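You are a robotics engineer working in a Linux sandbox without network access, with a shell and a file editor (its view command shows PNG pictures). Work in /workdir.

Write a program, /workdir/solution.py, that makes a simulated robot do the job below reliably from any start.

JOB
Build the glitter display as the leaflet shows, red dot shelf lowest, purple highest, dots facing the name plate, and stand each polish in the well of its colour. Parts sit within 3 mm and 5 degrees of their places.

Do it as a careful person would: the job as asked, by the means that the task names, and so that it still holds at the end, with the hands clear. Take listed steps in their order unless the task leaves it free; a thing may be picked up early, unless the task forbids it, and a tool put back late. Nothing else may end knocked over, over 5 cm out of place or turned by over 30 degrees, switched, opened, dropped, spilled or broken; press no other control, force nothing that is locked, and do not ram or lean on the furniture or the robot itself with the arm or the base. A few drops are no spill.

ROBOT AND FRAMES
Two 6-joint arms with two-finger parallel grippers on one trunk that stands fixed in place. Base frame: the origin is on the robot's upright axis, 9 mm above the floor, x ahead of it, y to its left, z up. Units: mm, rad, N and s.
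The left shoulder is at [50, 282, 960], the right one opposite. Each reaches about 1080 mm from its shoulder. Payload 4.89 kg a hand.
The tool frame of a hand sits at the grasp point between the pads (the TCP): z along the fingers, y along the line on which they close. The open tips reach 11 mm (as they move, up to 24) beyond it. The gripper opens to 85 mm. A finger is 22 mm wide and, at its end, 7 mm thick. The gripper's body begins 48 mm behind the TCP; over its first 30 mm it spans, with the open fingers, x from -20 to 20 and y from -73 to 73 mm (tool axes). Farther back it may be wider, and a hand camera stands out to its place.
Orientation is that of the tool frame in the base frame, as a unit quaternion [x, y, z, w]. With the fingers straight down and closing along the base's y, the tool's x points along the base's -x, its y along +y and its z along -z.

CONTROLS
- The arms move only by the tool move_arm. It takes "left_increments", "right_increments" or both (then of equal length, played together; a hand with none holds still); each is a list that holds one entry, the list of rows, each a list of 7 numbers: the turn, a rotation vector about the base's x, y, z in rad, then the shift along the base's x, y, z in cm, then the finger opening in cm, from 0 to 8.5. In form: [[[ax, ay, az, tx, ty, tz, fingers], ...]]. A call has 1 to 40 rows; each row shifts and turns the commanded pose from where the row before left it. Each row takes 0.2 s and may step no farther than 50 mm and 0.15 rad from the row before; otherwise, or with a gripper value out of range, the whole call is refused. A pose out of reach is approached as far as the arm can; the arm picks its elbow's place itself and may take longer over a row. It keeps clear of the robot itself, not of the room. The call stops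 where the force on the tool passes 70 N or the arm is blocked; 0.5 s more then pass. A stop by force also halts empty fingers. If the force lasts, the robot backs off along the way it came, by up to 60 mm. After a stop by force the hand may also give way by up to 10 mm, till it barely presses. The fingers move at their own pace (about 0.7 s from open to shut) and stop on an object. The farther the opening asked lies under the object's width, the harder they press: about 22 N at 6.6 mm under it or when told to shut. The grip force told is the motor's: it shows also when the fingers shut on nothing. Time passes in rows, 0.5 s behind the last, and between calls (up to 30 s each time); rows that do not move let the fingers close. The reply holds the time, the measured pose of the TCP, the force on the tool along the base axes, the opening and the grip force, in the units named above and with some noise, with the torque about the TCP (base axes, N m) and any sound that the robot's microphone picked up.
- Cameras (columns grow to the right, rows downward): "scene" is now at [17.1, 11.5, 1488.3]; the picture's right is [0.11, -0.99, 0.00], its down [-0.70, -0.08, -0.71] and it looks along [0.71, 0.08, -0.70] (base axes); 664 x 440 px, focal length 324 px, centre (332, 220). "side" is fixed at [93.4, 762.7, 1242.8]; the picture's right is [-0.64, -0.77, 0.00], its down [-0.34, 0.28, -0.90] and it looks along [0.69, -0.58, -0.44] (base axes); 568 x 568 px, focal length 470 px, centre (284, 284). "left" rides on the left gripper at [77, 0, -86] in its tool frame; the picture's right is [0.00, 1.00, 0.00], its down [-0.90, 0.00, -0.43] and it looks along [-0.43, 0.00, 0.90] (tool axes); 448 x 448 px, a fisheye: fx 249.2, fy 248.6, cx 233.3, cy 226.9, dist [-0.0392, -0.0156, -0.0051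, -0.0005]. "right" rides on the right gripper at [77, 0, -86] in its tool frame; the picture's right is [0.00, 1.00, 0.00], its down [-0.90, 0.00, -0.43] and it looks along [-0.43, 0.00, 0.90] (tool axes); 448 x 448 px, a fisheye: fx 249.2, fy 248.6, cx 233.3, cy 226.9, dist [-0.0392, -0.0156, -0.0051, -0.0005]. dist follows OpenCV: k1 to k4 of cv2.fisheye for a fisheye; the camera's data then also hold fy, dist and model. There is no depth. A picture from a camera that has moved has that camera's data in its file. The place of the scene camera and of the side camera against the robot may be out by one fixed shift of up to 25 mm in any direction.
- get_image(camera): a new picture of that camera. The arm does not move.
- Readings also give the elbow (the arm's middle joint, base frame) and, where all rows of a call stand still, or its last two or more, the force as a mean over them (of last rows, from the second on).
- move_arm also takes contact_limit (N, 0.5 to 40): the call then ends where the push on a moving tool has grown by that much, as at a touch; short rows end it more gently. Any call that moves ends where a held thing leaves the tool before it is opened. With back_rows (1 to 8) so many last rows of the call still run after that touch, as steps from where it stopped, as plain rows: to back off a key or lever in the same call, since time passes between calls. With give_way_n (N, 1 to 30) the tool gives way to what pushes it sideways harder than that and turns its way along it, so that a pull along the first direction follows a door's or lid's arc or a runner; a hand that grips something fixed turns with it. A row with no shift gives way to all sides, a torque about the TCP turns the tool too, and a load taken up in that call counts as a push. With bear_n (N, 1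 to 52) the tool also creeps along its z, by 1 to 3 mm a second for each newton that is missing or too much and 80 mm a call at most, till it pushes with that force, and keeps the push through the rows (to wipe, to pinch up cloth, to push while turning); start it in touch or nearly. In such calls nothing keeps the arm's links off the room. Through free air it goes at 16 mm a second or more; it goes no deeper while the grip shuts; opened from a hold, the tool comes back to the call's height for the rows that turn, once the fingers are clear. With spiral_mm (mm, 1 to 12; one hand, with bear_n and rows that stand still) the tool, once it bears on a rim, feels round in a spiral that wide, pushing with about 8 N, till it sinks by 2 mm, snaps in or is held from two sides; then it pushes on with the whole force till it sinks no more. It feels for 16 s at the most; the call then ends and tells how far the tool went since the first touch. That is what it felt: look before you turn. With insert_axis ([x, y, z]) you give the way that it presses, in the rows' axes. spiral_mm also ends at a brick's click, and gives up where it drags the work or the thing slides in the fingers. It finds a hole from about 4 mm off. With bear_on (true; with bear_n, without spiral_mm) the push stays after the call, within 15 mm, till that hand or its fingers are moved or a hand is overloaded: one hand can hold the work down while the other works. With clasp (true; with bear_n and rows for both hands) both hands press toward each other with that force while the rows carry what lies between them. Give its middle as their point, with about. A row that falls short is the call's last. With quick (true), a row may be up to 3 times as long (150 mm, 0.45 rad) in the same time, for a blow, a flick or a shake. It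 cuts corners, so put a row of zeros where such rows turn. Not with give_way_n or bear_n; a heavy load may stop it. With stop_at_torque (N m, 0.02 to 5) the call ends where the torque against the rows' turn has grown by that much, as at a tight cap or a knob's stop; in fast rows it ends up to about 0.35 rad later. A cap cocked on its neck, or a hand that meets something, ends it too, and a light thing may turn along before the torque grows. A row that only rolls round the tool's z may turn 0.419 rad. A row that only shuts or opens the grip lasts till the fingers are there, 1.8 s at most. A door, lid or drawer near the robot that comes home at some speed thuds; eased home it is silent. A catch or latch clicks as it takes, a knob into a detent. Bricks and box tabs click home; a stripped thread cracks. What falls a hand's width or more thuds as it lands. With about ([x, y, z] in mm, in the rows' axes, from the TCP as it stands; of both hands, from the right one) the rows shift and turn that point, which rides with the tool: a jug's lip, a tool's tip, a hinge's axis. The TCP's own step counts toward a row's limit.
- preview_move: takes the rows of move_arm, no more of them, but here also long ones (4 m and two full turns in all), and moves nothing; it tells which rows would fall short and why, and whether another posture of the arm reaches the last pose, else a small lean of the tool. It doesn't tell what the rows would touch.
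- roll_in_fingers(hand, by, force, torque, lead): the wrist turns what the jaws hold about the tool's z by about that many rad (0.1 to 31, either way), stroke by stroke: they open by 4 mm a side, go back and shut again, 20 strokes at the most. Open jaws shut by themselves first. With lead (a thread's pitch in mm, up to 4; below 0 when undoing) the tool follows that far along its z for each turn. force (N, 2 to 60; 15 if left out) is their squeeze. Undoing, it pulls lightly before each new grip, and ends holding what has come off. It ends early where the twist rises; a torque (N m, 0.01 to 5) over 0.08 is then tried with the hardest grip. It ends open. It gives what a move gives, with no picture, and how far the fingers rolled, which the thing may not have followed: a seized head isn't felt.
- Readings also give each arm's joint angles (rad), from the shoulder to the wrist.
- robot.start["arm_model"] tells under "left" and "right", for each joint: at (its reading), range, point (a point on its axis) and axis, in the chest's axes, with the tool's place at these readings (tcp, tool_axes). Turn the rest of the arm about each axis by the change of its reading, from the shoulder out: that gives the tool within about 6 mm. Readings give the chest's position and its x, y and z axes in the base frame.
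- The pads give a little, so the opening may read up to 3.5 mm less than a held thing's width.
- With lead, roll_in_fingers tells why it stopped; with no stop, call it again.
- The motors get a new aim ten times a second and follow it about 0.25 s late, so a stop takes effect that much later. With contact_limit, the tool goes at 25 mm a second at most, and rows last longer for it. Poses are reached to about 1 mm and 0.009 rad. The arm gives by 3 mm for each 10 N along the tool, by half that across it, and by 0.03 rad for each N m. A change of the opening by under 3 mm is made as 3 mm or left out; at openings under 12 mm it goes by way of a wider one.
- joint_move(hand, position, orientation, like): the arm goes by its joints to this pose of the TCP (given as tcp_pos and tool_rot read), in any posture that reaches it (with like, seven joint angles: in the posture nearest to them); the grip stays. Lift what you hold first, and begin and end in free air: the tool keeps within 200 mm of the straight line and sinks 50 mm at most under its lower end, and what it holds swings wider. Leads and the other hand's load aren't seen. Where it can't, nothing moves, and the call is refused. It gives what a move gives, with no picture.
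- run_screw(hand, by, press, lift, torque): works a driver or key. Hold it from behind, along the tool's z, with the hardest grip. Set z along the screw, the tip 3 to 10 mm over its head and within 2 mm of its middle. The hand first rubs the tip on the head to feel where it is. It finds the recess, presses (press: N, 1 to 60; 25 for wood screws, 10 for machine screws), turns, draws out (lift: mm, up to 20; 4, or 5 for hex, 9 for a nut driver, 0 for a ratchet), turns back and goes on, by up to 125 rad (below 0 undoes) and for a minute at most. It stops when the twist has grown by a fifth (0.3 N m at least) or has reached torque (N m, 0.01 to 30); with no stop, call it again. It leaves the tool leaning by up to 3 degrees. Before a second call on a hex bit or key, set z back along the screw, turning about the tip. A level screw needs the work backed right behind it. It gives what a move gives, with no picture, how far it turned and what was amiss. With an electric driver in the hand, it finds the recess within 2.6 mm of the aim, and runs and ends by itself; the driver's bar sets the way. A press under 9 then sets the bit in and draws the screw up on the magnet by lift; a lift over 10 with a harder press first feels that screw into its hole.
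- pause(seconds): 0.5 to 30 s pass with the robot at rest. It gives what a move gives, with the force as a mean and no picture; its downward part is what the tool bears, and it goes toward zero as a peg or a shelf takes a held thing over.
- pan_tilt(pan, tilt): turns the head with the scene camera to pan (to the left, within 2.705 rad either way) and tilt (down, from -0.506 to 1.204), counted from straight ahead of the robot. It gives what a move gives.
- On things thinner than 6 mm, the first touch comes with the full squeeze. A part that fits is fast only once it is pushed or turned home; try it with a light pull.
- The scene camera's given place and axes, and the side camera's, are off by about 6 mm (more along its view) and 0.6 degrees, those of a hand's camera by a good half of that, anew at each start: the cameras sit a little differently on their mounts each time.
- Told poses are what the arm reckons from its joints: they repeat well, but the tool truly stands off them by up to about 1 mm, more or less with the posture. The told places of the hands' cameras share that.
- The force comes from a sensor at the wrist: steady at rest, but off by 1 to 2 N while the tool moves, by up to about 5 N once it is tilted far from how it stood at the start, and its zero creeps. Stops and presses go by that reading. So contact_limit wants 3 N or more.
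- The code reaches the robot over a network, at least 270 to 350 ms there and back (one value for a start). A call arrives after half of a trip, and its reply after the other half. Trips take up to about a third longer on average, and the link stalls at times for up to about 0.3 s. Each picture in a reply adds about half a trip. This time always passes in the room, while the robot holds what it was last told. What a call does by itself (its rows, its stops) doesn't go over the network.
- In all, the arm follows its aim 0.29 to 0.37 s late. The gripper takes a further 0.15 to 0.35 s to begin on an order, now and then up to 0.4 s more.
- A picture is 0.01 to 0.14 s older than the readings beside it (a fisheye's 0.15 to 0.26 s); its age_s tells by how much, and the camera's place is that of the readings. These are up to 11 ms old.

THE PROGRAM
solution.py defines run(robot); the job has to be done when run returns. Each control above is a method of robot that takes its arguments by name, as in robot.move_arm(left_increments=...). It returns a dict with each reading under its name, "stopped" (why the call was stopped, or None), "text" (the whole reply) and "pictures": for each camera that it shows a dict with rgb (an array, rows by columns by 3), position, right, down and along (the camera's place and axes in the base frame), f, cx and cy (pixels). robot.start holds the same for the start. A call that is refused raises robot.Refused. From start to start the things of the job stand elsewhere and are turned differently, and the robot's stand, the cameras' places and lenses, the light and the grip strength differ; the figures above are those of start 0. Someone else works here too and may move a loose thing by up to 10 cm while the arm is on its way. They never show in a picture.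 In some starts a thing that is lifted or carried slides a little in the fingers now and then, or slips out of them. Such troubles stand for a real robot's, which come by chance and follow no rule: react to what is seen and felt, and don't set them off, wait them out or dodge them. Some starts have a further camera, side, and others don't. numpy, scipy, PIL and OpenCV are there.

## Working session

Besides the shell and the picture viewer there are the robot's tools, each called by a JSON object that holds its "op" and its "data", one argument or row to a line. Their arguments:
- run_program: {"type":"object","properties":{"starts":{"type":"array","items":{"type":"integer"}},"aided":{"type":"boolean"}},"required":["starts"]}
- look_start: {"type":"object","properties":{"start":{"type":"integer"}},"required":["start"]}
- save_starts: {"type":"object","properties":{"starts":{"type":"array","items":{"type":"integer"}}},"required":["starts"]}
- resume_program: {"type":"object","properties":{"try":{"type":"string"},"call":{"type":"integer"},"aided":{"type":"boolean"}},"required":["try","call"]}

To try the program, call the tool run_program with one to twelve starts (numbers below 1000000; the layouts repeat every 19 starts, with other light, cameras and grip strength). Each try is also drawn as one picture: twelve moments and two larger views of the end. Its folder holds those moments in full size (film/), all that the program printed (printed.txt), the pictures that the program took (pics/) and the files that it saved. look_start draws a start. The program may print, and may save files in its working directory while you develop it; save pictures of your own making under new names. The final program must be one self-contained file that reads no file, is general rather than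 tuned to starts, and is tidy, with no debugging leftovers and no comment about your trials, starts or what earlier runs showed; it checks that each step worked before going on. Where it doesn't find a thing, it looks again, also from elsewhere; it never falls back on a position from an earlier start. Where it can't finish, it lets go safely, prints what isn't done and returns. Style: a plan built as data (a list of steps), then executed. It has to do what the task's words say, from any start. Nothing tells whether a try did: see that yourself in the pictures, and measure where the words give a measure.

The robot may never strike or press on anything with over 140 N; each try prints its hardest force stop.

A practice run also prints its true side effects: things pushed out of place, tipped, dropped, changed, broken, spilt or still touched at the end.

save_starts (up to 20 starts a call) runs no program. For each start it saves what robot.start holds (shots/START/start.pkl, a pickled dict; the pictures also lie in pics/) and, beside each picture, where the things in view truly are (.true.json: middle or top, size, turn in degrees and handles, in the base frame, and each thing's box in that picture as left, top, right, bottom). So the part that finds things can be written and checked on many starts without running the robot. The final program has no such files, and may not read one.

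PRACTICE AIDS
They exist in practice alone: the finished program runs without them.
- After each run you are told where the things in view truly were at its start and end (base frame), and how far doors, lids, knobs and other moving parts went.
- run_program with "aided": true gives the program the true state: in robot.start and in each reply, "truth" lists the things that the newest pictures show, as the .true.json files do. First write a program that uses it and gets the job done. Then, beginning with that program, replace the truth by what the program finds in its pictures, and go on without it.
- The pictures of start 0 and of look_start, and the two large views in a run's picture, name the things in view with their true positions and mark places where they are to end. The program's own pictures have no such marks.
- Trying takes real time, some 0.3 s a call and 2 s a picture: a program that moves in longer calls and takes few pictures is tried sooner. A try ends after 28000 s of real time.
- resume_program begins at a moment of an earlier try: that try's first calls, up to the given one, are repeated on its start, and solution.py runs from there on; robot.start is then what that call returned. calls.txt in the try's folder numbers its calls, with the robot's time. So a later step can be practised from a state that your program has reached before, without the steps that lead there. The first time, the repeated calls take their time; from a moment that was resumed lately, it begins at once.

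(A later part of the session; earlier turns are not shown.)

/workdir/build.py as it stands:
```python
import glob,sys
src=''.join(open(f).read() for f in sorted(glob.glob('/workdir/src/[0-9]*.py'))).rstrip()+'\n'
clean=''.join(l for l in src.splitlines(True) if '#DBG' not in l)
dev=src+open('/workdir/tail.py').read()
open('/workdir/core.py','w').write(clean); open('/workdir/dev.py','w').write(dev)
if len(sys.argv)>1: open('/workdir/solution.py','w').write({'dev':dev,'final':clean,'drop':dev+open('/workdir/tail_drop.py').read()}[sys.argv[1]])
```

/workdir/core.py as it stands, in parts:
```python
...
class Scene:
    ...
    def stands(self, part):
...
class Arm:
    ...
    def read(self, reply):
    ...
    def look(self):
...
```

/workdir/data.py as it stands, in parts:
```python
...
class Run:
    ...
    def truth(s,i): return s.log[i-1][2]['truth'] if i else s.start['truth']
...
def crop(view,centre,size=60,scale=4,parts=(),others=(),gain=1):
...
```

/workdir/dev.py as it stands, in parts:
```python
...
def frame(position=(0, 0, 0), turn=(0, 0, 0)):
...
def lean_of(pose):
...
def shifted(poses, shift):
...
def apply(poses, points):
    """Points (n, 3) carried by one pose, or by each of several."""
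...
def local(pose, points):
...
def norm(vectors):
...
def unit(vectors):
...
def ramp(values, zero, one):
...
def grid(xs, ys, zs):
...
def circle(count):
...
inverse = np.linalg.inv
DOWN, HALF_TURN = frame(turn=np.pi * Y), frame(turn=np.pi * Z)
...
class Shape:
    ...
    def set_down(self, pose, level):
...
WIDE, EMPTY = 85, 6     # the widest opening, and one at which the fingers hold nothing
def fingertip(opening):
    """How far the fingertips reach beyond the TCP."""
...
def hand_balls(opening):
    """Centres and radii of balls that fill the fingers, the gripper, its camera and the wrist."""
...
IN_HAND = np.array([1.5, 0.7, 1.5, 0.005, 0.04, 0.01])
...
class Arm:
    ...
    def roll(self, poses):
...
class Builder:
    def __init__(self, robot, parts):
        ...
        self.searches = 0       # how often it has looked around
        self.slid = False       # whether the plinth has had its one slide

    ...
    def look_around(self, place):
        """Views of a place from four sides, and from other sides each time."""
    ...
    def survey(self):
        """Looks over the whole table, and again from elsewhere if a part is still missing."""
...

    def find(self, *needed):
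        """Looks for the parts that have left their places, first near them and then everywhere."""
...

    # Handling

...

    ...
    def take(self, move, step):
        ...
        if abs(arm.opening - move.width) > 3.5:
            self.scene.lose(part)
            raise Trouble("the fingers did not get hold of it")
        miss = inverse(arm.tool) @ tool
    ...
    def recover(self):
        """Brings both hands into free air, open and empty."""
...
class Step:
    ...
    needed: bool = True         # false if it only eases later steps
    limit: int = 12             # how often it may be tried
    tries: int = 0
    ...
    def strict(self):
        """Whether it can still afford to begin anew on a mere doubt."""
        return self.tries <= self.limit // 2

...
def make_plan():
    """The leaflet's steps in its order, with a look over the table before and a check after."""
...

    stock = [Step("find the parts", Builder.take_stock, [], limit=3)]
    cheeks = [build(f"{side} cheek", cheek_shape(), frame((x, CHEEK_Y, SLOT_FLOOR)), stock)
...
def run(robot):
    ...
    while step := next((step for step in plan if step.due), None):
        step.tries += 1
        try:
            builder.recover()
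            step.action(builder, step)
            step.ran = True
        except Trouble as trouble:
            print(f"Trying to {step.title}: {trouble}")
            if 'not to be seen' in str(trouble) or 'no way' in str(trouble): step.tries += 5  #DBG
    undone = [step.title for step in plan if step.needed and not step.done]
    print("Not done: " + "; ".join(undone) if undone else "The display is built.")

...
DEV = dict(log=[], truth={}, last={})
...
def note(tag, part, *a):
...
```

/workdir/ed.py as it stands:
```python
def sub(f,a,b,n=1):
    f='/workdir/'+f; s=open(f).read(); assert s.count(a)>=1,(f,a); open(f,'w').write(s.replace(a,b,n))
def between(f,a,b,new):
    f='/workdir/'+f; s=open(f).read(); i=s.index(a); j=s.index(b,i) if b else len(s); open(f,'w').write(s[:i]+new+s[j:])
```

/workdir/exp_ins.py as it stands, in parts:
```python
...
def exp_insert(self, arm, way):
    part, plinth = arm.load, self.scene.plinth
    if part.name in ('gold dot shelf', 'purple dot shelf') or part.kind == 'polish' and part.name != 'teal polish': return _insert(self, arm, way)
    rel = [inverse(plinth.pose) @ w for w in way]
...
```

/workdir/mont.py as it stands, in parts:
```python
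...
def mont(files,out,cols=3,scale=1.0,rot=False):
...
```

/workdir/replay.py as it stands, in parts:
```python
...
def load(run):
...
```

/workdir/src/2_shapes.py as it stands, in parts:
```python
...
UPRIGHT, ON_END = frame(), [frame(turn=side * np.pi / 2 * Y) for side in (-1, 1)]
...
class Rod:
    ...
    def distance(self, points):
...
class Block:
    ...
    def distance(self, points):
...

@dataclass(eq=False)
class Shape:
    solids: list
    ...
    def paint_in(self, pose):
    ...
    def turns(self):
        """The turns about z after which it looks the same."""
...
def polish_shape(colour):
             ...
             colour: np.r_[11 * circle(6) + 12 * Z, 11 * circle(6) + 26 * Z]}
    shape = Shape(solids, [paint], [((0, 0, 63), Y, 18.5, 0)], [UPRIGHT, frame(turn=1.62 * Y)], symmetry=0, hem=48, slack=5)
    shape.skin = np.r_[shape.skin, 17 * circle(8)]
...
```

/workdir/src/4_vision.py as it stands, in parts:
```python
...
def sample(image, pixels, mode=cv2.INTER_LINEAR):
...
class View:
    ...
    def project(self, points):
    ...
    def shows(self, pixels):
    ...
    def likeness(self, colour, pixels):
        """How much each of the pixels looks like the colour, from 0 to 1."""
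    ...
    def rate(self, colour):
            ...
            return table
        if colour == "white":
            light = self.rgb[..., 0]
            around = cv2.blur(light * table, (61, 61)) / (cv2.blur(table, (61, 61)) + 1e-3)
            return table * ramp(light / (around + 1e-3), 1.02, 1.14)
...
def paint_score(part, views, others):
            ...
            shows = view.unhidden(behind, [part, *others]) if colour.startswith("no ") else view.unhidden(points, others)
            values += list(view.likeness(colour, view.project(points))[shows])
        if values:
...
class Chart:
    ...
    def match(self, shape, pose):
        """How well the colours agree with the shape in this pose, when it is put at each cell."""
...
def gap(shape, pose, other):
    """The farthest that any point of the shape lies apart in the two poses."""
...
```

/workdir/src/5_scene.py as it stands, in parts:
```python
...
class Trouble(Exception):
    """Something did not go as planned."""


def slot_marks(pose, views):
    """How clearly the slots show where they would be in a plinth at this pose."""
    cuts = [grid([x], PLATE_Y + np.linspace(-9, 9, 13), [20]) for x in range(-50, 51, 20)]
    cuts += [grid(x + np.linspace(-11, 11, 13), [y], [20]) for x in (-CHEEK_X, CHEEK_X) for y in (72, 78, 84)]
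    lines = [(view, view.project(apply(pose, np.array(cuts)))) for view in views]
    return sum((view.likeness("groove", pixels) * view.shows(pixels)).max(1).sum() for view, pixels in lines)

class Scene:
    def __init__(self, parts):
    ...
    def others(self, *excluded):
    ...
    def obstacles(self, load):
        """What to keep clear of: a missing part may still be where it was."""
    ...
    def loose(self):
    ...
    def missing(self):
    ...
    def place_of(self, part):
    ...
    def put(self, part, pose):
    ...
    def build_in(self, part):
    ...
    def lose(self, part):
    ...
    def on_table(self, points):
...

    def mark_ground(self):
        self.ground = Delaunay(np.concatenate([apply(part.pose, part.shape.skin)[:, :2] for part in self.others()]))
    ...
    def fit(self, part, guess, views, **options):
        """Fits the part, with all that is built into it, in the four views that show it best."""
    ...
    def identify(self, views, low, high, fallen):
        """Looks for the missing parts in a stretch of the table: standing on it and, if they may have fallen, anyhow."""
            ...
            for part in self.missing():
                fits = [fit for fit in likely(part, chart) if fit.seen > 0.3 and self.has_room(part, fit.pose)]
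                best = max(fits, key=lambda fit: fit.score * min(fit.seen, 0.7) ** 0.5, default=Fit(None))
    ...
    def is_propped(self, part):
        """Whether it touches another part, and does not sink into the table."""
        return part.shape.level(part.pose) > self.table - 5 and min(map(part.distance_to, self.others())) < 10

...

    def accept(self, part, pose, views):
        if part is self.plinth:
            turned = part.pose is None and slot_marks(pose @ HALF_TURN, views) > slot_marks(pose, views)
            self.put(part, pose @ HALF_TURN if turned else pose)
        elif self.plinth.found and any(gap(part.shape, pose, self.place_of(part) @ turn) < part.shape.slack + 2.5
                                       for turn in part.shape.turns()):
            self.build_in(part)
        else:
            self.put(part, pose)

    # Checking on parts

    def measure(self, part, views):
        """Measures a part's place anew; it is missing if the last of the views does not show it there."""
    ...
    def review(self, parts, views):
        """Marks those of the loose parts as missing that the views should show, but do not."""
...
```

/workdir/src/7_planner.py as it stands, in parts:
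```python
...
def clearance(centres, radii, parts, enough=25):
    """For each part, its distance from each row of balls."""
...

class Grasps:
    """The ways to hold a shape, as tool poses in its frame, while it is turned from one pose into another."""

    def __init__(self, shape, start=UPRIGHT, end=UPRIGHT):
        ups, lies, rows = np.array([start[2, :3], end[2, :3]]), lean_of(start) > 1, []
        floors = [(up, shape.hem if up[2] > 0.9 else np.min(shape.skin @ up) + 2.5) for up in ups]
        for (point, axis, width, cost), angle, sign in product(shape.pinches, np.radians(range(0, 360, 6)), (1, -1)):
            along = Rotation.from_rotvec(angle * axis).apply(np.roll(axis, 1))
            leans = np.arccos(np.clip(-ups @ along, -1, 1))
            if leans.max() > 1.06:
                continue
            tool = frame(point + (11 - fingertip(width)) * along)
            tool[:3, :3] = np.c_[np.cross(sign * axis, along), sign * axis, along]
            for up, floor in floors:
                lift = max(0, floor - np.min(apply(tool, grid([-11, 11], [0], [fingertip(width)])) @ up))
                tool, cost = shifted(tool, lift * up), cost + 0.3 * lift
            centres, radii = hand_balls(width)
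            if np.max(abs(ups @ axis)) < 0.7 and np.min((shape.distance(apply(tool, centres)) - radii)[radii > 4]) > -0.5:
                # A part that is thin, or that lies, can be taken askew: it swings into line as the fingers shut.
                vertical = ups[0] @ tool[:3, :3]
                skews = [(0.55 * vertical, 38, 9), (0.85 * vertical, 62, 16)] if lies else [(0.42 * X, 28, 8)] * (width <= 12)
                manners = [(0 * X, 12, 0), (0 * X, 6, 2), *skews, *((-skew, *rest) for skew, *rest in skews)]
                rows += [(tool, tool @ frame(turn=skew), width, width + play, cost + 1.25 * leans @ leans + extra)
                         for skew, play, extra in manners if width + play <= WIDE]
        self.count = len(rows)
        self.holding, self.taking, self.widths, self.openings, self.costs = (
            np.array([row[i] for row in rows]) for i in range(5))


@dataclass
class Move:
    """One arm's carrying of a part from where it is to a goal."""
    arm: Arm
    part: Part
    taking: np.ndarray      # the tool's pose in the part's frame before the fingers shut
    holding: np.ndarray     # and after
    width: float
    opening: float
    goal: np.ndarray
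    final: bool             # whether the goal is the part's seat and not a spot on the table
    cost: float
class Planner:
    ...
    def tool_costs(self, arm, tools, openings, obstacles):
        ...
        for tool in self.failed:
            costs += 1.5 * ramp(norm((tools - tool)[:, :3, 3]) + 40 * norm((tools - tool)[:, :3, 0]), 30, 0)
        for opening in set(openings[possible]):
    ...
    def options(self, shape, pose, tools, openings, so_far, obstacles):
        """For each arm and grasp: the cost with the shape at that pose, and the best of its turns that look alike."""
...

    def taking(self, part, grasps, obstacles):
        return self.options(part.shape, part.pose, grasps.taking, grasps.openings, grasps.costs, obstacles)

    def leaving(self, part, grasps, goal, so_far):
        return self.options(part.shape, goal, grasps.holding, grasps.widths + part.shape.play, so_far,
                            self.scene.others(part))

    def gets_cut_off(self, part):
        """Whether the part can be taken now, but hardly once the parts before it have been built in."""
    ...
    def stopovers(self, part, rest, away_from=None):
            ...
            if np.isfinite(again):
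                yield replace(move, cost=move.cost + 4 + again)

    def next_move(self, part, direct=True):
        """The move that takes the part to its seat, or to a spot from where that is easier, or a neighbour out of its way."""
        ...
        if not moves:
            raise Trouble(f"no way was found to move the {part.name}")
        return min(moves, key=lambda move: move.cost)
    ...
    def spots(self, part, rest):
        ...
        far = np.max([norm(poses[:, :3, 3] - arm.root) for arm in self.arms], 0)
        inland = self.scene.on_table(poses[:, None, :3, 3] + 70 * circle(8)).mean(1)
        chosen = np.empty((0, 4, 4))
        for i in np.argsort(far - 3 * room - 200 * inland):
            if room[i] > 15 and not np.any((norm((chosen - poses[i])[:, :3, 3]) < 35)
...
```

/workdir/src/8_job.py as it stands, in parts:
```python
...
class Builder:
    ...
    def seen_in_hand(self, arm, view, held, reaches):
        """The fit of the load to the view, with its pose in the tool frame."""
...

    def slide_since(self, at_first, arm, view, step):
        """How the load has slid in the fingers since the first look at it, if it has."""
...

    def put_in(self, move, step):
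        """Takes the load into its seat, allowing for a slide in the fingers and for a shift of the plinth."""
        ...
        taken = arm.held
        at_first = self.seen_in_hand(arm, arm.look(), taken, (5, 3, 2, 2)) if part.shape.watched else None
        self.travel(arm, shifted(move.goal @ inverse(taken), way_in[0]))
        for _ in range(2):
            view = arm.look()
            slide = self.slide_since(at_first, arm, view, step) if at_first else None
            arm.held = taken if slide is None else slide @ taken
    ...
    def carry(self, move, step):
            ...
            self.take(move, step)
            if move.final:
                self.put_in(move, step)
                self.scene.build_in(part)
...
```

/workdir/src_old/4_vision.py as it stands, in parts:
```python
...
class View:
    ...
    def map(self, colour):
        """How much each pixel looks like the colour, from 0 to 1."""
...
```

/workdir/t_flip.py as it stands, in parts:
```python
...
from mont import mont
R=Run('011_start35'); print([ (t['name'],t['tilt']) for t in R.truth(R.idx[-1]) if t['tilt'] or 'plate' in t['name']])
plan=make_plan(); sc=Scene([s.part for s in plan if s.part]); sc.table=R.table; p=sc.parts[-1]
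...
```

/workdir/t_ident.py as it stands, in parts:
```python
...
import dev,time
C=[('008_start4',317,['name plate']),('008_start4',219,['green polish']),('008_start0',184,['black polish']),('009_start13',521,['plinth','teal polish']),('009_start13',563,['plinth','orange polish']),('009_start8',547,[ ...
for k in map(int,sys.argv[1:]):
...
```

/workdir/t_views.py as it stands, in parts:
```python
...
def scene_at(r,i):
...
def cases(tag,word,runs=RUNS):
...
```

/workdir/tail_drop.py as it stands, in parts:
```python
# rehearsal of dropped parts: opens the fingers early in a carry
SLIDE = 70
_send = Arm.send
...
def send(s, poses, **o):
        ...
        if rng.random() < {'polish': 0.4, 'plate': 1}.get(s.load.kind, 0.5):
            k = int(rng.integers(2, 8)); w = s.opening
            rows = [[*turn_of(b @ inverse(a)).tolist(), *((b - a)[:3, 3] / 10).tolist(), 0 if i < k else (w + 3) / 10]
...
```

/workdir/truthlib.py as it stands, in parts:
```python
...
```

```bash
cd /workdir && grep -E "^(47[0-9]|4[89][0-9]|5[0-4][0-9]) .*name plate" runs/012_start45/notes.txt | cut -c1-140 | sed -n '1,14p;$p'; grep "seated name" runs/012_start*/notes.txt | grep tilt; cat mc.py; cat t_views.py | head -30
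```

```text
470 ident name plate seen 1.00 e 0.41 p 0.86 d[0.0 0.0 0.0][-0.0 -0.0 101.2] T[7.1 2.1 8.1] y0.2 tilt90
470 ident name plate seen 1.00 e 0.87 p 0.91 d[0.0 0.0 6.0][74.2 -61.0 -61.0] T[0.4 -0.8 -0.9] y0.1 tilt90
470 refound name plate True False
470 MOVE name plate left lean 42 roll 0.7>0.0 at [30.0 12.0 15.0] cost 39.4 final False goal [720.0 -60.0 797.1]
474 cmp name plate seen 1.00 e 0.85 p 0.89 d[0.4 0.4 0.0][-0.0 -0.0 -0.1] T[0.8 -0.3 -0.9] y-0.0 tilt90
474 last name plate seen 1.00 e 1.00 p 0.94 d[0.0 -0.0 -0.2][-0.0 -0.0 -0.1] T[0.8 -0.3 -1.1] y-0.1 tilt90
477 grip name plate 30.1
486 cmp name plate seen 1.00 e 0.62 p 0.38 d[-0.5 -0.7 0.0][-0.0 -0.0 3.2] T[-0.3 -0.1 -0.9] y25.9 tilt90
486 last name plate seen 1.00 e 0.56 p 0.01 d[3.7 -0.7 -0.2][-0.0 -0.0 -7.5] T[1.8 0.2 -1.1] y-0.9 tilt90
494 ident name plate seen 1.00 e 0.18 p 0.49 d[0.0 0.0 0.0][-0.0 -0.0 38.4] T[40.8 17.3 -45.9] y68.4 tilt90
494 ident name plate seen 1.00 e 0.76 p 0.86 d[0.0 0.0 60.0][-46.1 81.2 46.1] T[-0.5 -0.7 -0.9] y-14.4 tilt90
494 refound name plate True False
494 MOVE name plate left lean 42 roll -1.1>0.0 at [0.0 0.0 31.5] cost 18.1 final False goal [720.0 -100.0 737.1]
498 cmp name plate seen 1.00 e 0.84 p 0.85 d[1.1 0.2 0.0][-0.0 0.0 1.8] T[0.2 -0.3 -0.9] y-14.5 tilt90
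540 cocked name plate 0.71
runs/012_start45/notes.txt:532 seated name plate seen 0.86 e 0.99 p 0.84 d[-0.3 -0.1 -0.2][0.0 -0.0 -0.2] T[0.2 1.3 -1.0] y0.7 tilt180
runs/012_start45/notes.txt:540 seated name plate seen 0.86 e 0.87 p 1.00 d[-0.5 -0.1 -0.1][0.0 -0.0 -0.2] T[0.0 -0.3 -0.9] y0.7 tilt180
"""mc.py KIND seed n : how often can a dropped part be brought to its seat?"""
import sys,pickle,time,types
from core import *
from truthlib import truth
np.set_printoptions(suppress=True,precision=0,linewidth=200)
def setup(s):
    st=pickle.load(open(f'shots/{s}/start.pkl','rb')); rob=types.SimpleNamespace(start=st)
    arms=[Arm(rob,h) for h in('left','right')]; parts=[p.part for p in make_plan() if p.part]; sc=Scene(parts); T=truth(s); sc.table=T[0]['foot_top_z'][0]
    for p in sc.parts:
        tt=[t for t in T if {'polish':p.name.split()[0]+' glitter','cheek':'cheek'}.get(p.kind,p.name) in t['name']]
        if tt: t=tt[0]; T.remove(t); sc.put(p,frame([*t['centre'][:2],sc.table],np.radians(t['yaw'])*Z))
    sc.mark_ground(); return sc,parts,Planner(arms,sc)
def case(kind,seed):
    rng=np.random.default_rng(seed); s=int(rng.integers(19)); sc,parts,pl=setup(s)
    k=rng.choice([i for i,p in enumerate(parts) if p.kind==kind and p.found]); p=parts[k]
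    if not pl.gets_cut_off(p):
        for q in parts[:k]: sc.build_in(q)
    mid=p.shape.skin.mean(0)
    for _ in range(300):
        rest=p.shape.rests[-1 if kind!='cheek' else rng.integers(1,3)]
        P=shifted(p.pose,np.r_[rng.normal(0,45 if kind=='polish' else 30,2),0])@frame(turn=(rng.uniform(0,6.3) if kind=='polish' else rng.normal(0,.2))*Z)@rest@frame(-mid)
        q=replace(p,pose=p.shape.set_down(P,sc.table))
        if all(o.distance(apply(q.pose,q.shape.skin)).min()>0 and q.distance(apply(o.pose,o.shape.skin)).min()>0 for o in sc.others(p)): break
    p.pose=q.pose; return s,sc,pl,p
if __name__=='__main__':
  ok=0;t0=time.time();N=int(sys.argv[3]);L=[]
  for seed in range(int(sys.argv[2]),int(sys.argv[2])+N):
    s,sc,pl,p=case(sys.argv[1],seed); d=min(norm((p.pose[:3,3]-a.root)[:2]) for a in pl.arms)
    g=Grasps(p.shape,p.pose,p.pose)
    if len(sys.argv)>4 and np.isfinite(pl.taking(p,g,sc.others(p))[0].min()): ok+=1; continue
    try:
        for i in range(7):
            m=pl.next_move(p); sc.put(m.part,m.goal)
            if m.final: ok+=1; L.append(i+1); break
        else: print(seed,'endless')
    except Trouble:
        g=Grasps(p.shape,p.pose,p.pose); f=lambda o:np.isfinite(pl.taking(p,g,o)[0].min())
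        print(seed,'L',s,'move',i,round(d),'reach' if not f([replace(sc.plinth,pose=frame())]) else 'display' if not f(sc.group(sc.plinth)) else 'crowd' if not f(sc.others(p)) else 'onward',end=' | ',flush=True)
  print('ok',ok,'of',N,np.bincount(L),round(time.time()-t0),'s')
"""Re-fits all recorded close views with the current vision code; scene state from the truth."""
import sys,re
from data import *
from collections import defaultdict
def scene_at(r,i):
    plan=[s for s in make_plan() if s.part]; sc=Scene([s.part for s in plan]); sc.table=r.table; T={}
    for j in [0]+[j for j in r.idx if j<=i]:
        ch=[t for t in r.truth(j) if 'cheek' in t['name']]
        for p in sc.parts:
            P=r.true_pose(p,j)
            if P is not None and (p.kind!='cheek' or len(ch)==2): p.pose,p.found=P,True
    done=[m[2] for m in (re.match(r'(\d+) insert ([a-z ]+) ',l) for l in r.notes) if m and int(m[1])<i]
    a,b=plan[0].part,plan[1].part
    if 'left cheek' in done and norm((b.pose-sc.plinth.pose@plan[0].part.seat)[:3,3])<norm((a.pose-sc.plinth.pose@plan[0].part.seat)[:3,3]): a.pose,b.pose=b.pose,a.pose
    for s in plan:
        if s.part.name in done and (s.part.pose is None or norm((s.part.pose-sc.plinth.pose@s.part.seat)[:3,3])<30): s.part.built=True
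    sc.put(sc.plinth,sc.plinth.pose)
    return sc,{s.part.name:s for s in plan}
def cases(tag,word,runs=RUNS):
    for name in runs:
        r=Run(name); seen=set()
        for l in r.notes:
            m=re.match(rf'(\d+) {tag} ([a-z ]+?) (seen|\d)',l)
            if m and word in m[2]:
                i=int(m[1])+(tag=='grip')
                if i in r.idx: sc,steps=scene_at(r,i); yield r,i,sc,steps.get(m[2])
def brief(f,ref):
    d=inverse(ref)@f.pose; return f"s{f.seen:.2f} e{f.edges:.2f} p{f.paint:.2f} {d[:3,3].round(1)}{np.degrees(turn_of(d)).round(1)}"
```

```bash
cd /workdir && python3 - <<'E'
from ed import *
sub('src/4_vision.py','''            values += list(''','''            if colour == "white":
                shows &= unit(view.eye - points)[:, 2] > 0.45
            values += list(''')
sub('src/5_scene.py','''class Scene:''','''def letter_marks(pose, views):
    """How clearly the lettering shows where it would be on a name plate at this pose."""
    total = 0
    for view in views:
        facing = unit(local(pose, view.eye))[1]
        pixels = view.project(apply(pose, grid(np.linspace(-40, 40, 17), [6 * np.sign(facing)], [21, 24])))
        total += facing ** 2 * np.mean(view.likeness("letters", pixels) * view.shows(pixels))
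    return total


class Scene:''')
between('src/5_scene.py','    def accept','    # Checking on parts','''    def accept(self, part, pose, views):
        """Notes where a part has been found; its marks tell the ways round that its outline does not."""
        if part is self.plinth and part.pose is None:
            pose = max(pose, pose @ HALF_TURN, key=lambda way: slot_marks(way, views))
        if part.kind == "plate" and lean_of(pose) > 1:
            pose = max(pose, pose @ shifted(DOWN, 30 * Z), key=lambda way: letter_marks(way, views))
        seats = self.place_of(part) @ part.shape.turns() if part is not self.plinth and self.plinth.found else []
        if any(gap(part.shape, pose, seat) < part.shape.slack + 2.5 for seat in seats):
            self.build_in(part)
        else:
            self.put(part, pose)

''')
sub('src/5_scene.py','if fit.seen > 0.3 and self.has_room','if fit.seen > 0.5 and self.has_room')
sub('src/5_scene.py','min(map(part.distance_to, self.others())) < 10','min(map(part.distance_to, self.obstacles(part))) < 10')
sub('src/5_scene.py','''    """Something did not go as planned."""
''','''    """Something did not go as planned."""
    weight = 1      # how many of a step's tries it uses up


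class Impasse(Trouble):
    """A trouble that another try is not likely to cure."""
    weight = 4
''')
between('src/8_job.py','    def find(','    # Handling','''    def search_near(self, place):
        """Looks for missing parts around a place, and then for neighbours that they have knocked aside."""
        views, low, high = self.look_around(place), place[:2] - 280, place[:2] + 280
        neighbours = self.scene.loose()
        self.scene.identify(views, low, high, fallen=True)
        self.scene.review(neighbours, views)
        if not all(part.found for part in neighbours):
            self.scene.identify(views, low, high, fallen=True)

    def find(self, *needed):
        """Looks for the parts that have left their places, first near them and then everywhere."""
        searched = [part for part in self.vanished if part not in needed]
        while strays := [part for part in self.scene.missing() if part.pose is not None and part not in searched]:
            searched.append(strays[0])
            self.search_near(strays[0].pose[:3, 3])
            note('refound', strays[0], strays[0].found, strays[0].built)  #DBG
        if not all(part.found for part in needed):
            self.survey()
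            self.vanished = self.scene.missing()
        for part in needed:
            if not part.found:
                raise Impasse(f"the {part.name} is not to be seen")

''')
sub('src/8_job.py','''        self.slid = False ''','''        self.vanished = []      # the parts that the last survey did not find
        self.slid = False ''')
sub('src/7_planner.py','''            raise Trouble(f"no way was found''','''            self.scene.lose(part)
            raise Impasse(f"no way was found''')
between('src/9_plan.py','        step.tries += 1','    undone =','''        try:
            builder.recover()
            step.action(builder, step)
            step.tries, step.ran = step.tries + 1, True
        except Trouble as trouble:
            print(f"Trying to {step.title}: {trouble}")
            step.tries += trouble.weight
''')
sub('src/9_plan.py','Builder.take_stock, [], limit=3)','Builder.take_stock, [])')
sub('src/9_plan.py','limit: int = 12 ','limit: int = 16 ')
sub('src/9_plan.py','return self.tries <= self.limit // 2','return self.tries < self.limit // 2')
# grasps for lying bottles
sub('src/2_shapes.py','''    shape = Shape(solids, [paint], [((0, 0, 63), Y, 18.5, 0)], [UPRIGHT''','''    pinches = [((0, 0, 63), Y, 18.5, 0), ((0, 0, 20), Y, 32, 3), ((0, 0, 38.5), Z, 77, 5)]
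    shape = Shape(solids, [paint], pinches, [UPRIGHT''')
between('src/7_planner.py','class Grasps','@dataclass\nclass Move','''class Grasps:
    """The ways to hold a shape, as tool poses in its frame, while it is turned from one pose into another."""

    def __init__(self, shape, start=UPRIGHT, end=UPRIGHT):
        ups = np.array([start[2, :3], end[2, :3]])
        rows = [(tool, tool @ frame(turn=skew), width, min(width + play, WIDE), cost + extra)
                for tool, width, cost in self.holds(shape, ups)
                for skew, play, extra in self.manners(ups[0] @ tool[:3, :3], width, lean_of(start) > 1)
                if width + play < WIDE + 5]
        self.count = len(rows)
        self.holding, self.taking, self.widths, self.openings, self.costs = (
            np.array([row[i] for row in rows]) for i in range(5))

    @staticmethod
    def holds(shape, ups):
        """Tool poses, with widths and costs, that come from above whichever of the shape's directions is up."""
        floors = [(up, shape.hem if up[2] > 0.9 else np.min(shape.skin @ up) + 2.5) for up in ups]
        for (point, axis, width, cost), angle, sign in product(shape.pinches, np.radians(range(0, 360, 6)), (1, -1)):
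            along = Rotation.from_rotvec(angle * axis).apply(np.roll(axis, 1))
            leans = np.arccos(np.clip(-ups @ along, -1, 1))
            if leans.max() > 1.06 or np.max(abs(ups @ axis)) > 0.7:
                continue
            tool, lifted = frame(point + (11 - fingertip(width)) * along), 0
            tool[:3, :3] = np.c_[np.cross(sign * axis, along), sign * axis, along]
            for up, floor in floors:
                lift = max(0, floor - np.min(apply(tool, grid([-11, 11], [0], [fingertip(width)])) @ up))
                tool, lifted = shifted(tool, lift * up), lifted + lift
            centres, radii = hand_balls(width)
            if lifted < 17 and np.min((shape.distance(apply(tool, centres)) - radii)[radii > 4]) > -0.5:
                yield tool, width, cost + 0.3 * lifted + 1.25 * leans @ leans

    @staticmethod
    def manners(vertical, width, lies):
        """Skews, plays and costs: a thin or lying part can be taken askew, and swings into line as the fingers shut."""
        skews = [(0.42 * X, 28, 8)] if width <= 12 else []
        if lies:
            skews = [(0.55 * vertical, 38, 9), (0.85 * vertical, 62, 16)]
        return [(0 * X, 12, 0), (0 * X, 6, 2), *skews, *((-skew, play, cost) for skew, play, cost in skews)]


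''')
between('src/7_planner.py','    def taking','    def leaving','''    def taking(self, part, grasps, obstacles):
        """The options for taking the part, but for those that would swing it into something."""
        swung = part.pose @ grasps.taking @ inverse(grasps.holding)
        room = clearance(apply(swung, part.shape.skin), 0, obstacles, 1).min(0)
        costs = np.where(room > room.max() - 4, grasps.costs, np.inf)
        return self.options(part.shape, part.pose, grasps.taking, grasps.openings, costs, obstacles)

''')
sub('src/7_planner.py','costs += 1.5 * ramp(norm((tools','costs += 2.5 * ramp(norm((tools')
E
python3 build.py dev; cat > t_end.py <<'E'
from data import *
import re
for name in ['011_start35']+[os.path.basename(d) for d in sorted(glob.glob('runs/012_*'))]:
    R=Run(name); L=[l for l in R.notes if re.match(r'\d+ grip name plate (29|30)',l)]
    if not L: continue
    g=int(L[0].split()[0]); plan=make_plan(); sc=Scene([s.part for s in plan if s.part]); sc.table=R.table; p=sc.parts[-1]
    ids=[i for i in R.idx if i>g][:6 if '45' in name else 4]; V=[R.view(i) for i in ids]
    t=[t for t in R.truth(ids[1]) if 'plate' in t['name']][0]
    best=max((sc.fit(p,frame(t['centre'],np.radians(a)*Z)@ON_END[0]@frame(-15*Z),V) for a in range(0,180,15)),key=lambda f:f.edges); P=best.pose
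    print(name,[(round(f.edges,2),round(float(f.paint),2)) for f in (sc.fit(p,P,[v]) for v in V)].__repr__().replace('np.float64',''),[round(float(letter_marks(Q,V[-4:])),2) for Q in (P,P@shifted(DOWN,30*Z))])
E
python3 t_end.py & (python3 - <<'E'
from t_views import *
import dev,time
for name,i,lost in [('012_start41',105,'red dot shelf'),('012_start42',145,'red dot shelf'),('012_start53',513,'red polish')]:
    r=Run(name); sc,_=scene_at(r,i-14); ids=[j for j in r.idx if j<=i][-4:]; views=[r.view(j) for j in ids]; DEV['truth']=r.truth(ids[-1])
    p=[p for p in sc.parts if p.name==lost][0]; sc.lose(p)
    b=Builder.__new__(Builder); b.scene=sc; b.look_around=lambda place:views; t=time.time()
    b.search_near(np.mean([v.eye for v in views],0)+65*X); print(name,[(q.name) for q in sc.missing()],round(time.time()-t))
E
) | grep -v purple | cut -c1-140; wait
```

```text
011_start35 [((0.8), 0.93), ((0.66), 0.97), ((0.82), 0.98), ((0.95), 0.97)] [0.03, 1.04]
012_start39 [((0.83), 1.0), ((0.77), 0.91), ((0.82), 1.0), ((0.7), 0.72)] [0.01, 1.08]
012_start42 [((0.54), 0.98), ((0.66), 0.89), ((0.83), 0.97), ((0.9), 0.98)] [0.02, 1.04]
012_start45 [((0.79), 0.91), ((0.56), 0.01), ((0.69), 0.87), ((0.62), 0.83), ((0.83), 0.75), ((0.8), 0.84)] [0.18, 0.01]
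012_start48 [((0.56), 0.69), ((0.73), 0.94), ((0.82), 0.98), ((0.78), 0.93)] [0.43, 0.0]
012_start53 [((0.38), 0.63), ((0.32), 0.49), ((0.28), 0.24), ((0.48), 0.78)] [0.09, 0.08]
0 ident red dot shelf seen 0.93 e 0.62 p 0.99 d[0.0 0.0 0.0][-0.0 -0.0 -15.9] T[0.5 -0.5 -13.0] y0.1 tilt14
0 ident red dot shelf seen 1.00 e 0.82 p 1.00 d[0.0 0.0 12.5][-12.5 -1.6 -16.6] T[-0.2 -0.8 -0.7] y-0.3 tilt14
012_start41 [] 13
0 ident red dot shelf seen 1.00 e 0.00 p 0.01 d[0.0 0.0 0.0][-0.0 0.0 -6.0] T[-8.0 114.0 -15.0] y8.0 tilt6
0 ident red dot shelf seen 0.97 e 0.82 p 1.00 d[0.0 0.0 14.2][4.1 -6.6 -13.9] T[-1.2 -0.2 -0.9] y-0.2 tilt6
012_start42 [] 19
0 ident red polish seen 0.78 e 0.17 p 0.03 d[0.0 0.0 42.5][-0.0 -0.0 -161.0] T[607.1 11089.1 60800.5] tilt69
012_start53 ['red polish'] 4
```

```bash
cd /workdir && python3 - <<'E'
from data import *
from mont import mont
import re
ims=[]
for name in ['012_start45','012_start53']:
    R=Run(name); L=[l for l in R.notes if re.match(r'\d+ grip name plate (29|30)',l)]
    g=int(L[-1].split()[0]); plan=make_plan(); sc=Scene([s.part for s in plan if s.part]); sc.table=R.table; p=sc.parts[-1]
    ids=[i for i in R.idx if i>g][:4]; V=[R.view(i) for i in ids]
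    t=[t for t in R.truth(ids[1]) if 'plate' in t['name']][0]
    best=max((sc.fit(p,frame(t['centre'],np.radians(a)*Z)@ON_END[0]@frame(-15*Z),V) for a in range(0,180,15)),key=lambda f:f.edges); P=best.pose
    print(name,[(round(float(f.edges),2),round(float(f.paint),2)) for f in (sc.fit(p,P,[v]) for v in V)],[round(float(letter_marks(Q,V[-4:])),2) for Q in (P,P@shifted(DOWN,30*Z))])
    v=V[1]; pts=apply(P,p.shape.paint_in(P)['white']); print(unit(v.eye-pts[0]),sample(v.rgb,v.project(pts))[:3].round(2).tolist(),v.likeness('white',v.project(pts)))
    ims+=[crop(v,t['centre'],60,3)]
mont(ims,'pics/a.png',4,1)
E
```

```text
012_start45 [(0.79, 0.91), (0.56, 0.01), (0.69, 0.87), (0.62, 0.83)] [1.03, 0.01]
[-0.9  0.1  0.5] [[0.9599999785423279, 0.9399999976158142, 0.9100000262260437], [0.9599999785423279, 0.9399999976158142, 0.9100000262260437], [0.949999988079071, 0.9200000166893005, 0.8899999856948853]] [0. 0. 0. 0. 0. 0. 0. 0.]
012_start53 [(0.74, 0.96), (0.69, 0.93), (0.93, 0.9), (0.73, 0.81)] [0.06, 1.06]
[-0.1  0.9  0.5] [[1.1399999856948853, 1.1299999952316284, 1.100000023841858], [1.1200000047683716, 1.1100000143051147, 1.0800000429153442], [1.1299999952316284, 1.1100000143051147, 1.0800000429153442]] [0.8 0.7 0.9 1.  0.9 0.9 1.  1. ]
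```

View /workdir/pics/a.png

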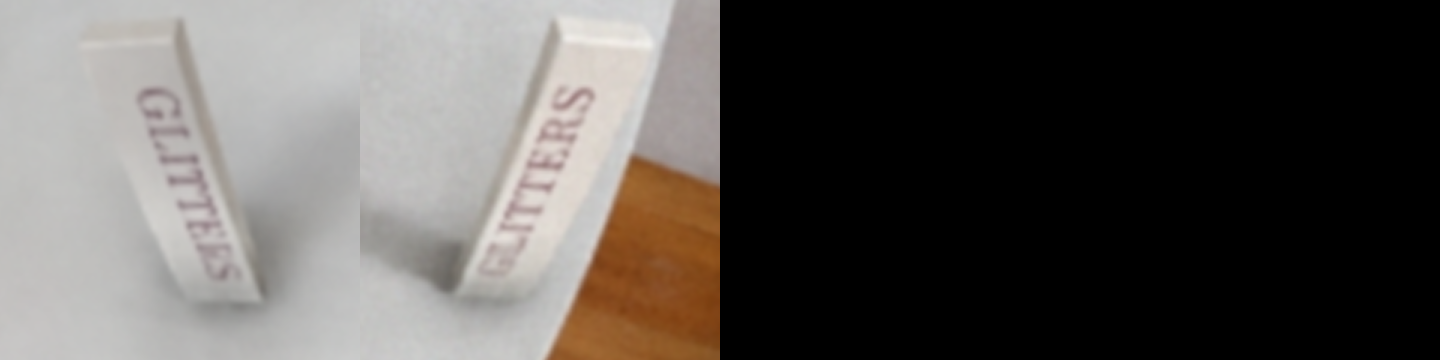

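```bash
cd /workdir && python3 - <<'E'
from ed import *
sub('src/7_planner.py','''        inland = self.scene.on_table(poses[:, None, :3, 3] + 70 * circle(8)).mean(1)
''','')
sub('src/7_planner.py','far - 3 * room - 200 * inland','far - 3 * room + 400 * self.scene.near_edge(poses)')
sub('src/7_planner.py','cost=move.cost + 4 + again)','cost=move.cost + 4 + again + 8 * self.scene.near_edge(move.goal))')
sub('src/5_scene.py','''    def mark_ground''','''    def near_edge(self, poses):
        """What share of the surroundings of each pose is not known to be table."""
        return 1 - self.on_table(poses[..., None, :3, 3] + 90 * circle(16)).mean(-1)

    def mark_ground''')
E
python3 build.py dev; (python3 - <<'E'
from t_views import *
import dev,time,types
for name,i,lost,rv in [('012_start39',246,'teal polish',[35.0,87.9,-33.3]),('012_start39',265,'teal polish',[12.9,92.2,-12.3]),('012_start39',284,'teal polish',None),('012_start51',314,'orange polish',None),('010_start19',119,'pink polish',None)]:
    r=Run(name); sc,_=scene_at(r,0); sc.mark_ground(); g=sc.ground; sc,_=scene_at(r,i); sc.ground=g
    l=[l for l in r.notes if l.startswith(f'{i} ident {lost}')][-1]; rv=list(map(float,re.search(r'\]\[(.*?)\]',l)[1].split()))
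    p=[p for p in sc.parts if p.name==lost][0]; c=apply(p.pose,np.array([[0,0,27.]]))[0]; p.pose=p.shape.set_down(frame(c,np.radians(rv))@frame(-27*Z),sc.table)
    pl=Planner([Arm(types.SimpleNamespace(start=r.start),h) for h in('left','right')],sc); print(name,c,p.pose[:3,2]); t=time.time()
    try:
        for k in range(5):
            m=pl.next_move(p); note('MOVE',m.part,m); print('   w',m.width,m.opening,round(time.time()-t)); sc.put(m.part,m.goal)
            if m.final: break
    except Trouble as e: print(e)
E
) | cut -c1-140 | paste - - | cut -c1-200 & timeout 550 python3 mc.py polish 0 240 q; wait
```

```text
012_start39 [906. -35. 757.] [ 0.7 -0.7 -0. ]	0 MOVE teal polish right lean 60 roll -1.4>0.8 at [-3.8 0.0 63.0] cost 24.8 final False goal [740.0 -20.0 740.0]
   w 18.5 80.5 7	0 MOVE teal polish left lean 0 roll 0.1>0.1 at [-0.0 -0.0 63.0] cost 0.0 final True goal [822.8 193.4 838.5]
   w 18.5 30.5 8	012_start39 [894. -20. 757.] [ 1.  -0.3 -0. ]
0 MOVE teal polish right lean 18 roll 2.1>2.8 at [-1.3 -0.0 38.4] cost 41.7 final False goal [800.0 -60.0 757.0]	   w 77.0 85.0 2
0 MOVE teal polish right lean 54 roll 1.0>0.0 at [-4.1 0.0 63.4] cost 8.3 final False goal [740.0 -60.0 740.0]	   w 18.5 30.5 9
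0 MOVE teal polish left lean 0 roll 0.1>0.1 at [0.0 0.0 63.0] cost 0.0 final True goal [822.8 193.4 838.5]	   w 18.5 30.5 10
012_start39 [886. -19. 757.] [ 1.  -0.3 -0. ]	0 MOVE teal polish right lean 18 roll 2.1>2.8 at [-1.3 -0.0 38.4] cost 41.7 final False goal [800.0 -60.0 757.0]
   w 77.0 85.0 2	0 MOVE teal polish right lean 54 roll 1.0>0.0 at [-4.1 0.0 63.4] cost 8.3 final False goal [740.0 -60.0 740.0]
   w 18.5 30.5 8	0 MOVE teal polish left lean 0 roll 0.1>0.1 at [0.0 0.0 63.0] cost 0.0 final True goal [822.8 194.4 838.5]
   w 18.5 30.5 9	012_start51 [1006. -159.  749.] [ 0.6  0.8 -0. ]
no way was found to move the orange polish	010_start19 [1026.  142.  749.] [ 0.2  1.  -0. ]
0 MOVE pink polish left lean 42 roll -2.0>-0.0 at [-4.1 -0.0 63.5] cost 20.8 final False goal [760.0 -160.0 733.0]	   w 18.5 56.5 9
0 MOVE pink polish left lean 12 roll -0.0>0.0 at [0.0 0.0 63.0] cost 0.1 final True goal [864.3 87.2 803.5]	   w 18.5 30.5 10
131 L 8 move 0 1078 reach | 205 L 10 move 0 1126 reach | 237 L 14 move 1 1084 reach | ok 237 of 240 [0 0 0 0 1] 162 s
```

```bash
cd /workdir && python3 - <<'E'
import re,glob,collections
S=collections.defaultdict(list)
for f in sorted(glob.glob('runs/01[012]_*/notes.txt')):
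    L=open(f).read().splitlines()
    for a,b in zip(L,L[1:]):
        m=re.match(r'(\d+) hand ([a-z ]+) seen (\S+) e (\S+) p (\S+)',b)
        if ' grip ' in a and m: S[m[2].split()[-1]].append((round(float(m[4])*float(m[5]),2),f[14:-10]+':'+m[1]))
for k,v in S.items(): print(k,len(v),sorted(v)[:5])
E
python3 handstat.py cheek 012 | cut -c1-150;  python3 handstat.py shelf 012 | cut -c1-150
```

```text
cheek 64 [(0.17, '39:118'), (0.3, '42:112'), (0.36, '23:38'), (0.36, '35:38'), (0.44, '24:155')]
shelf 99 [(0.08, '32:133'), (0.16, '25:112'), (0.18, '38:130'), (0.19, '23:148'), (0.2, '39:215')]
polish 202 [(0.11, '30:259'), (0.21, '27:131'), (0.28, '28:169'), (0.31, '23:305'), (0.31, '24:289')]
plate 22 [(0.36, '21:349'), (0.46, '25:338'), (0.48, '35:350'), (0.49, '21:328'), (0.49, '50:328')]
012:41 73 w 16.0 e 0.95 0.64 d[0.4 0.1 1.8][0.0 1.7 -0.1] T[-0.5 1.1 -2.0] y0.5 - insert 5.3 spiral -1.0
```

```bash
cd /workdir && cat > t_first.py <<'E'
from t_views import *
import dev,sys
dev.note=lambda *a:0
runs=[os.path.basename(d) for d in sorted(glob.glob('/workdir/runs/01[01]_*')) if os.path.exists(d+"/log.pkl")]
out=[]
for name in runs[int(sys.argv[1])::2]:
    for word in ('red dot','gold dot','plate'):
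        for r,i,sc,step in cases('grip',word,[name]):
            p=step.part; v=r.view(i); p.built=False
            if lean_of(p.pose)>.1: continue
            pads=v.tool@frame(9*Z); row=[]
            for dx in (0,-80,-53,-30,20,53,100):
                f=sc.fit(p,p.pose@frame(dx*X),[v],freedom=IN_HAND,pivot=pads,reaches=(5,3,2,2)); row.append((f.edges,f.paint))
            out.append((word,name,i,row))
pickle.dump(out,open(f'/tmp/first{sys.argv[1]}.pkl','wb'))
E
python3 t_first.py 0 & python3 t_first.py 1; wait; python3 - <<'E'
import pickle,numpy as np,glob,re
o=pickle.load(open('/tmp/first0.pkl','rb'))+pickle.load(open('/tmp/first1.pkl','rb'))
for w in ('red dot','gold dot','plate'):
    a=np.array([x[3] for x in o if x[0]==w]); print(w,len(a),'true min e,p',a[:,0].min(0).round(2),'shifted max e',a[:,1:,0].max(0).round(2),'max p',a[:,1:,1].max(0).round(2))
from data import *
for f in sorted(glob.glob('runs/01[012]_*/notes.txt')):
    L=open(f).read().splitlines()
    for i,l in enumerate(L):
        m=re.match(r'Trying to seat the (\w+ dot shelf): the .* is not where',l)
        if m and os.path.exists(f[:-9]+'log.pkl'):
            r=Run(f[5:-10]); k=int(L[i+1].split()[0]); a,b=([t for t in r.truth(j) if t['name']==m[1]] for j in (0,k))
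            if a and b: print(f[5:-10],m[1],np.subtract(b[0]['centre'],a[0]['centre']),a[0]['yaw'],b[0]['yaw'])
E
```

```text
red dot 20 true min e,p [0.72 0.32] shifted max e [0.37 0.66 0.39 0.51 0.66 0.38] max p [0.01 0.   0.04 0.33 0.01 0.01]
gold dot 26 true min e,p [0.76 0.87] shifted max e [0.35 0.65 0.4  0.43 0.67 0.34] max p [0.02 0.01 0.   0.36 0.01 0.01]
plate 21 true min e,p [0.79 0.45] shifted max e [0.52 0.68 0.64 0.71 0.69 0.67] max p [0.87 0.85 0.78 0.95 0.77 0.85]
010_start20 red dot shelf [99. 18.  0.] 3.0 3.0
010_start20 gold dot shelf [ 1. -1.  0.] -4.0 -4.0
010_start20 gold dot shelf [ 1. -1.  0.] -4.0 -3.0
010_start20 gold dot shelf [0. 0. 0.] -4.0 -4.0
010_start20 gold dot shelf [1. 0. 0.] -4.0 -3.0
010_start20 gold dot shelf [1. 0. 0.] -4.0 -3.0
010_start20 gold dot shelf [1. 0. 0.] -4.0 -3.0
010_start37 gold dot shelf [  7. -56.   0.] 88.0 88.0
011_start22 red dot shelf [-55.  14.   0.] 1.0 1.0
011_start30 gold dot shelf [-15.  48.   0.] 80.0 80.0
012_start39 gold dot shelf [103.  16.   0.] -4.0 4.0
012_start45 red dot shelf [41. 35.  0.] 10.0 9.0
012_start51 red dot shelf [61. 27.  0.] 1.0 0.0
```

```bash
cd /workdir && python3 - <<'E'
import re,glob,collections
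S=collections.defaultdict(list)
for f in sorted(glob.glob('runs/01[012]_*/notes.txt')):
    L=open(f).read().splitlines()
    for a,b in zip(L,L[1:]):
        m=re.match(r'(\d+) hand ([a-z ]+) seen (\S+) e (\S+) p (\S+)',b)
        if ' grip ' in a and m: S[m[2].split()[-1]].append((float(m[4]),f[14:-10]+':'+m[1]))
for k,v in S.items(): print(k,len(v),sorted(v)[:5])
from ed import *
sub('src/8_job.py','''    def slide_since(''','''    def check_hold(self, arm, step):
        """A first look at the load, which may have been pushed along while the fingers came down."""
        fit = self.seen_in_hand(arm, arm.look(), arm.held, (5, 3, 2, 2))
        if fit.edges < 0.7 and step.strict:
            self.scene.lose(arm.load)
            arm.load = None
            raise Trouble("it does not sit in the fingers as it should")
        return fit

    def slide_since(''')
sub('src/8_job.py','def put_in(self, move, step):','def put_in(self, move, step, at_first):')
sub('src/8_job.py','''        at_first = self.seen_in_hand(arm, arm.look(), taken, (5, 3, 2, 2)) if part.shape.watched else None
''','')
sub('src/8_job.py','view, step) if at_first else None','view, step) if part.shape.watched else None')
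sub('src/8_job.py','''            if move.final:
                self.put_in(move, step)''','''            at_first = self.check_hold(arm, step) if part.shape.symmetry and self.scene.stands(part) else None
            if move.final:
                self.put_in(move, step, at_first)''')
sub('src/7_planner.py','(0.55 * vertical, 38, 9), (0.85 * vertical, 62, 16)','(0.55 * vertical, 38, 12), (0.85 * vertical, 62, 28)')
E
python3 build.py drop; sed -i 's/^SLIDE = 70$//; s/integers(2, 8)/integers(1, 6)/' tail_drop.py; python3 build.py drop; (timeout 500 python3 fakesim.py 16 "name plate" "red polish" &  timeout 500 python3 fakesim.py 2; wait) | cut -c1-130
```

```text
cheek 64 [(0.71, '20:55'), (0.74, '23:38'), (0.75, '28:39'), (0.76, '48:112'), (0.77, '42:112')]
shelf 99 [(0.64, '48:227'), (0.65, '32:133'), (0.72, '21:76'), (0.73, '35:97'), (0.75, '28:112')]
polish 202 [(0.4, '24:289'), (0.4, '28:205'), (0.44, '21:202'), (0.45, '34:188'), (0.45, '35:312')]
plate 22 [(0.79, '19:431'), (0.79, '27:314'), (0.79, '34:316'), (0.8, '50:328'), (0.81, '21:349')]
The display is built.
rows 1903 cpu 80.03913593292236
0 MOVE red polish right lean 27 roll -0.0>0.1 at [-3.4 0.0 62.8] cost 35.2 final False goal [740.0 200.0 759.0]
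0 MOVE red polish left lean 60 roll -0.4>-0.0 at [-3.8 0.0 63.0] cost 9.5 final False goal [760.0 -140.0 742.0]
0 MOVE red polish left lean 30 roll -0.0>0.7 at [0.0 -0.0 63.0] cost 1.4 final True goal [958.8 9.6 784.5]
0 MOVE name plate right lean 48 roll -0.7>0.2 at [-30.0 12.0 15.0] cost 39.4 final False goal [720.0 -140.0 802.0]
0 MOVE name plate right lean 36 roll -0.8>0.1 at [-26.7 0.0 31.4] cost 19.8 final False goal [740.0 180.0 742.0]
0 MOVE name plate left lean 0 roll -0.7>0.2 at [-26.8 0.0 27.0] cost 10.4 final True goal [930.9 74.7 756.0]
The display is built.
rows 2608 cpu 93.5857446193695
```

```bash
cd /workdir && python3 - <<'E'
from ed import *
sub('src/9_plan.py','return self.tries < self.limit // 2','return self.tries <= self.limit // 4')
E
python3 build.py drop && python3 -c "import solution" && cat > ev2.sh <<'E'
for d in /workdir/runs/$1_start*; do echo -n "== ${d##*start}: "; grep -v -E "^[0-9]+ (cmp|last|grip|hand|insert|spiral|seated|cocked|MOVE|ident) |slipped out|refound.*True False" $d/notes.txt | sed -E 's/Trying to seat the //; s/ polish//g; s/ dot shelf/-shelf/g; s/(DROP [a-z -]+) [0-9] ([0-9]+).*/\1 \2/; s/ seen .*//' | uniq | cut -c1-80 | tr '\n' '|' | cut -c1-${2:-900}; echo; grep -E "seated.*tilt([4-9]|[0-9][0-9])" $d/notes.txt | tail -2; done
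E
```

```text
(no output)
```

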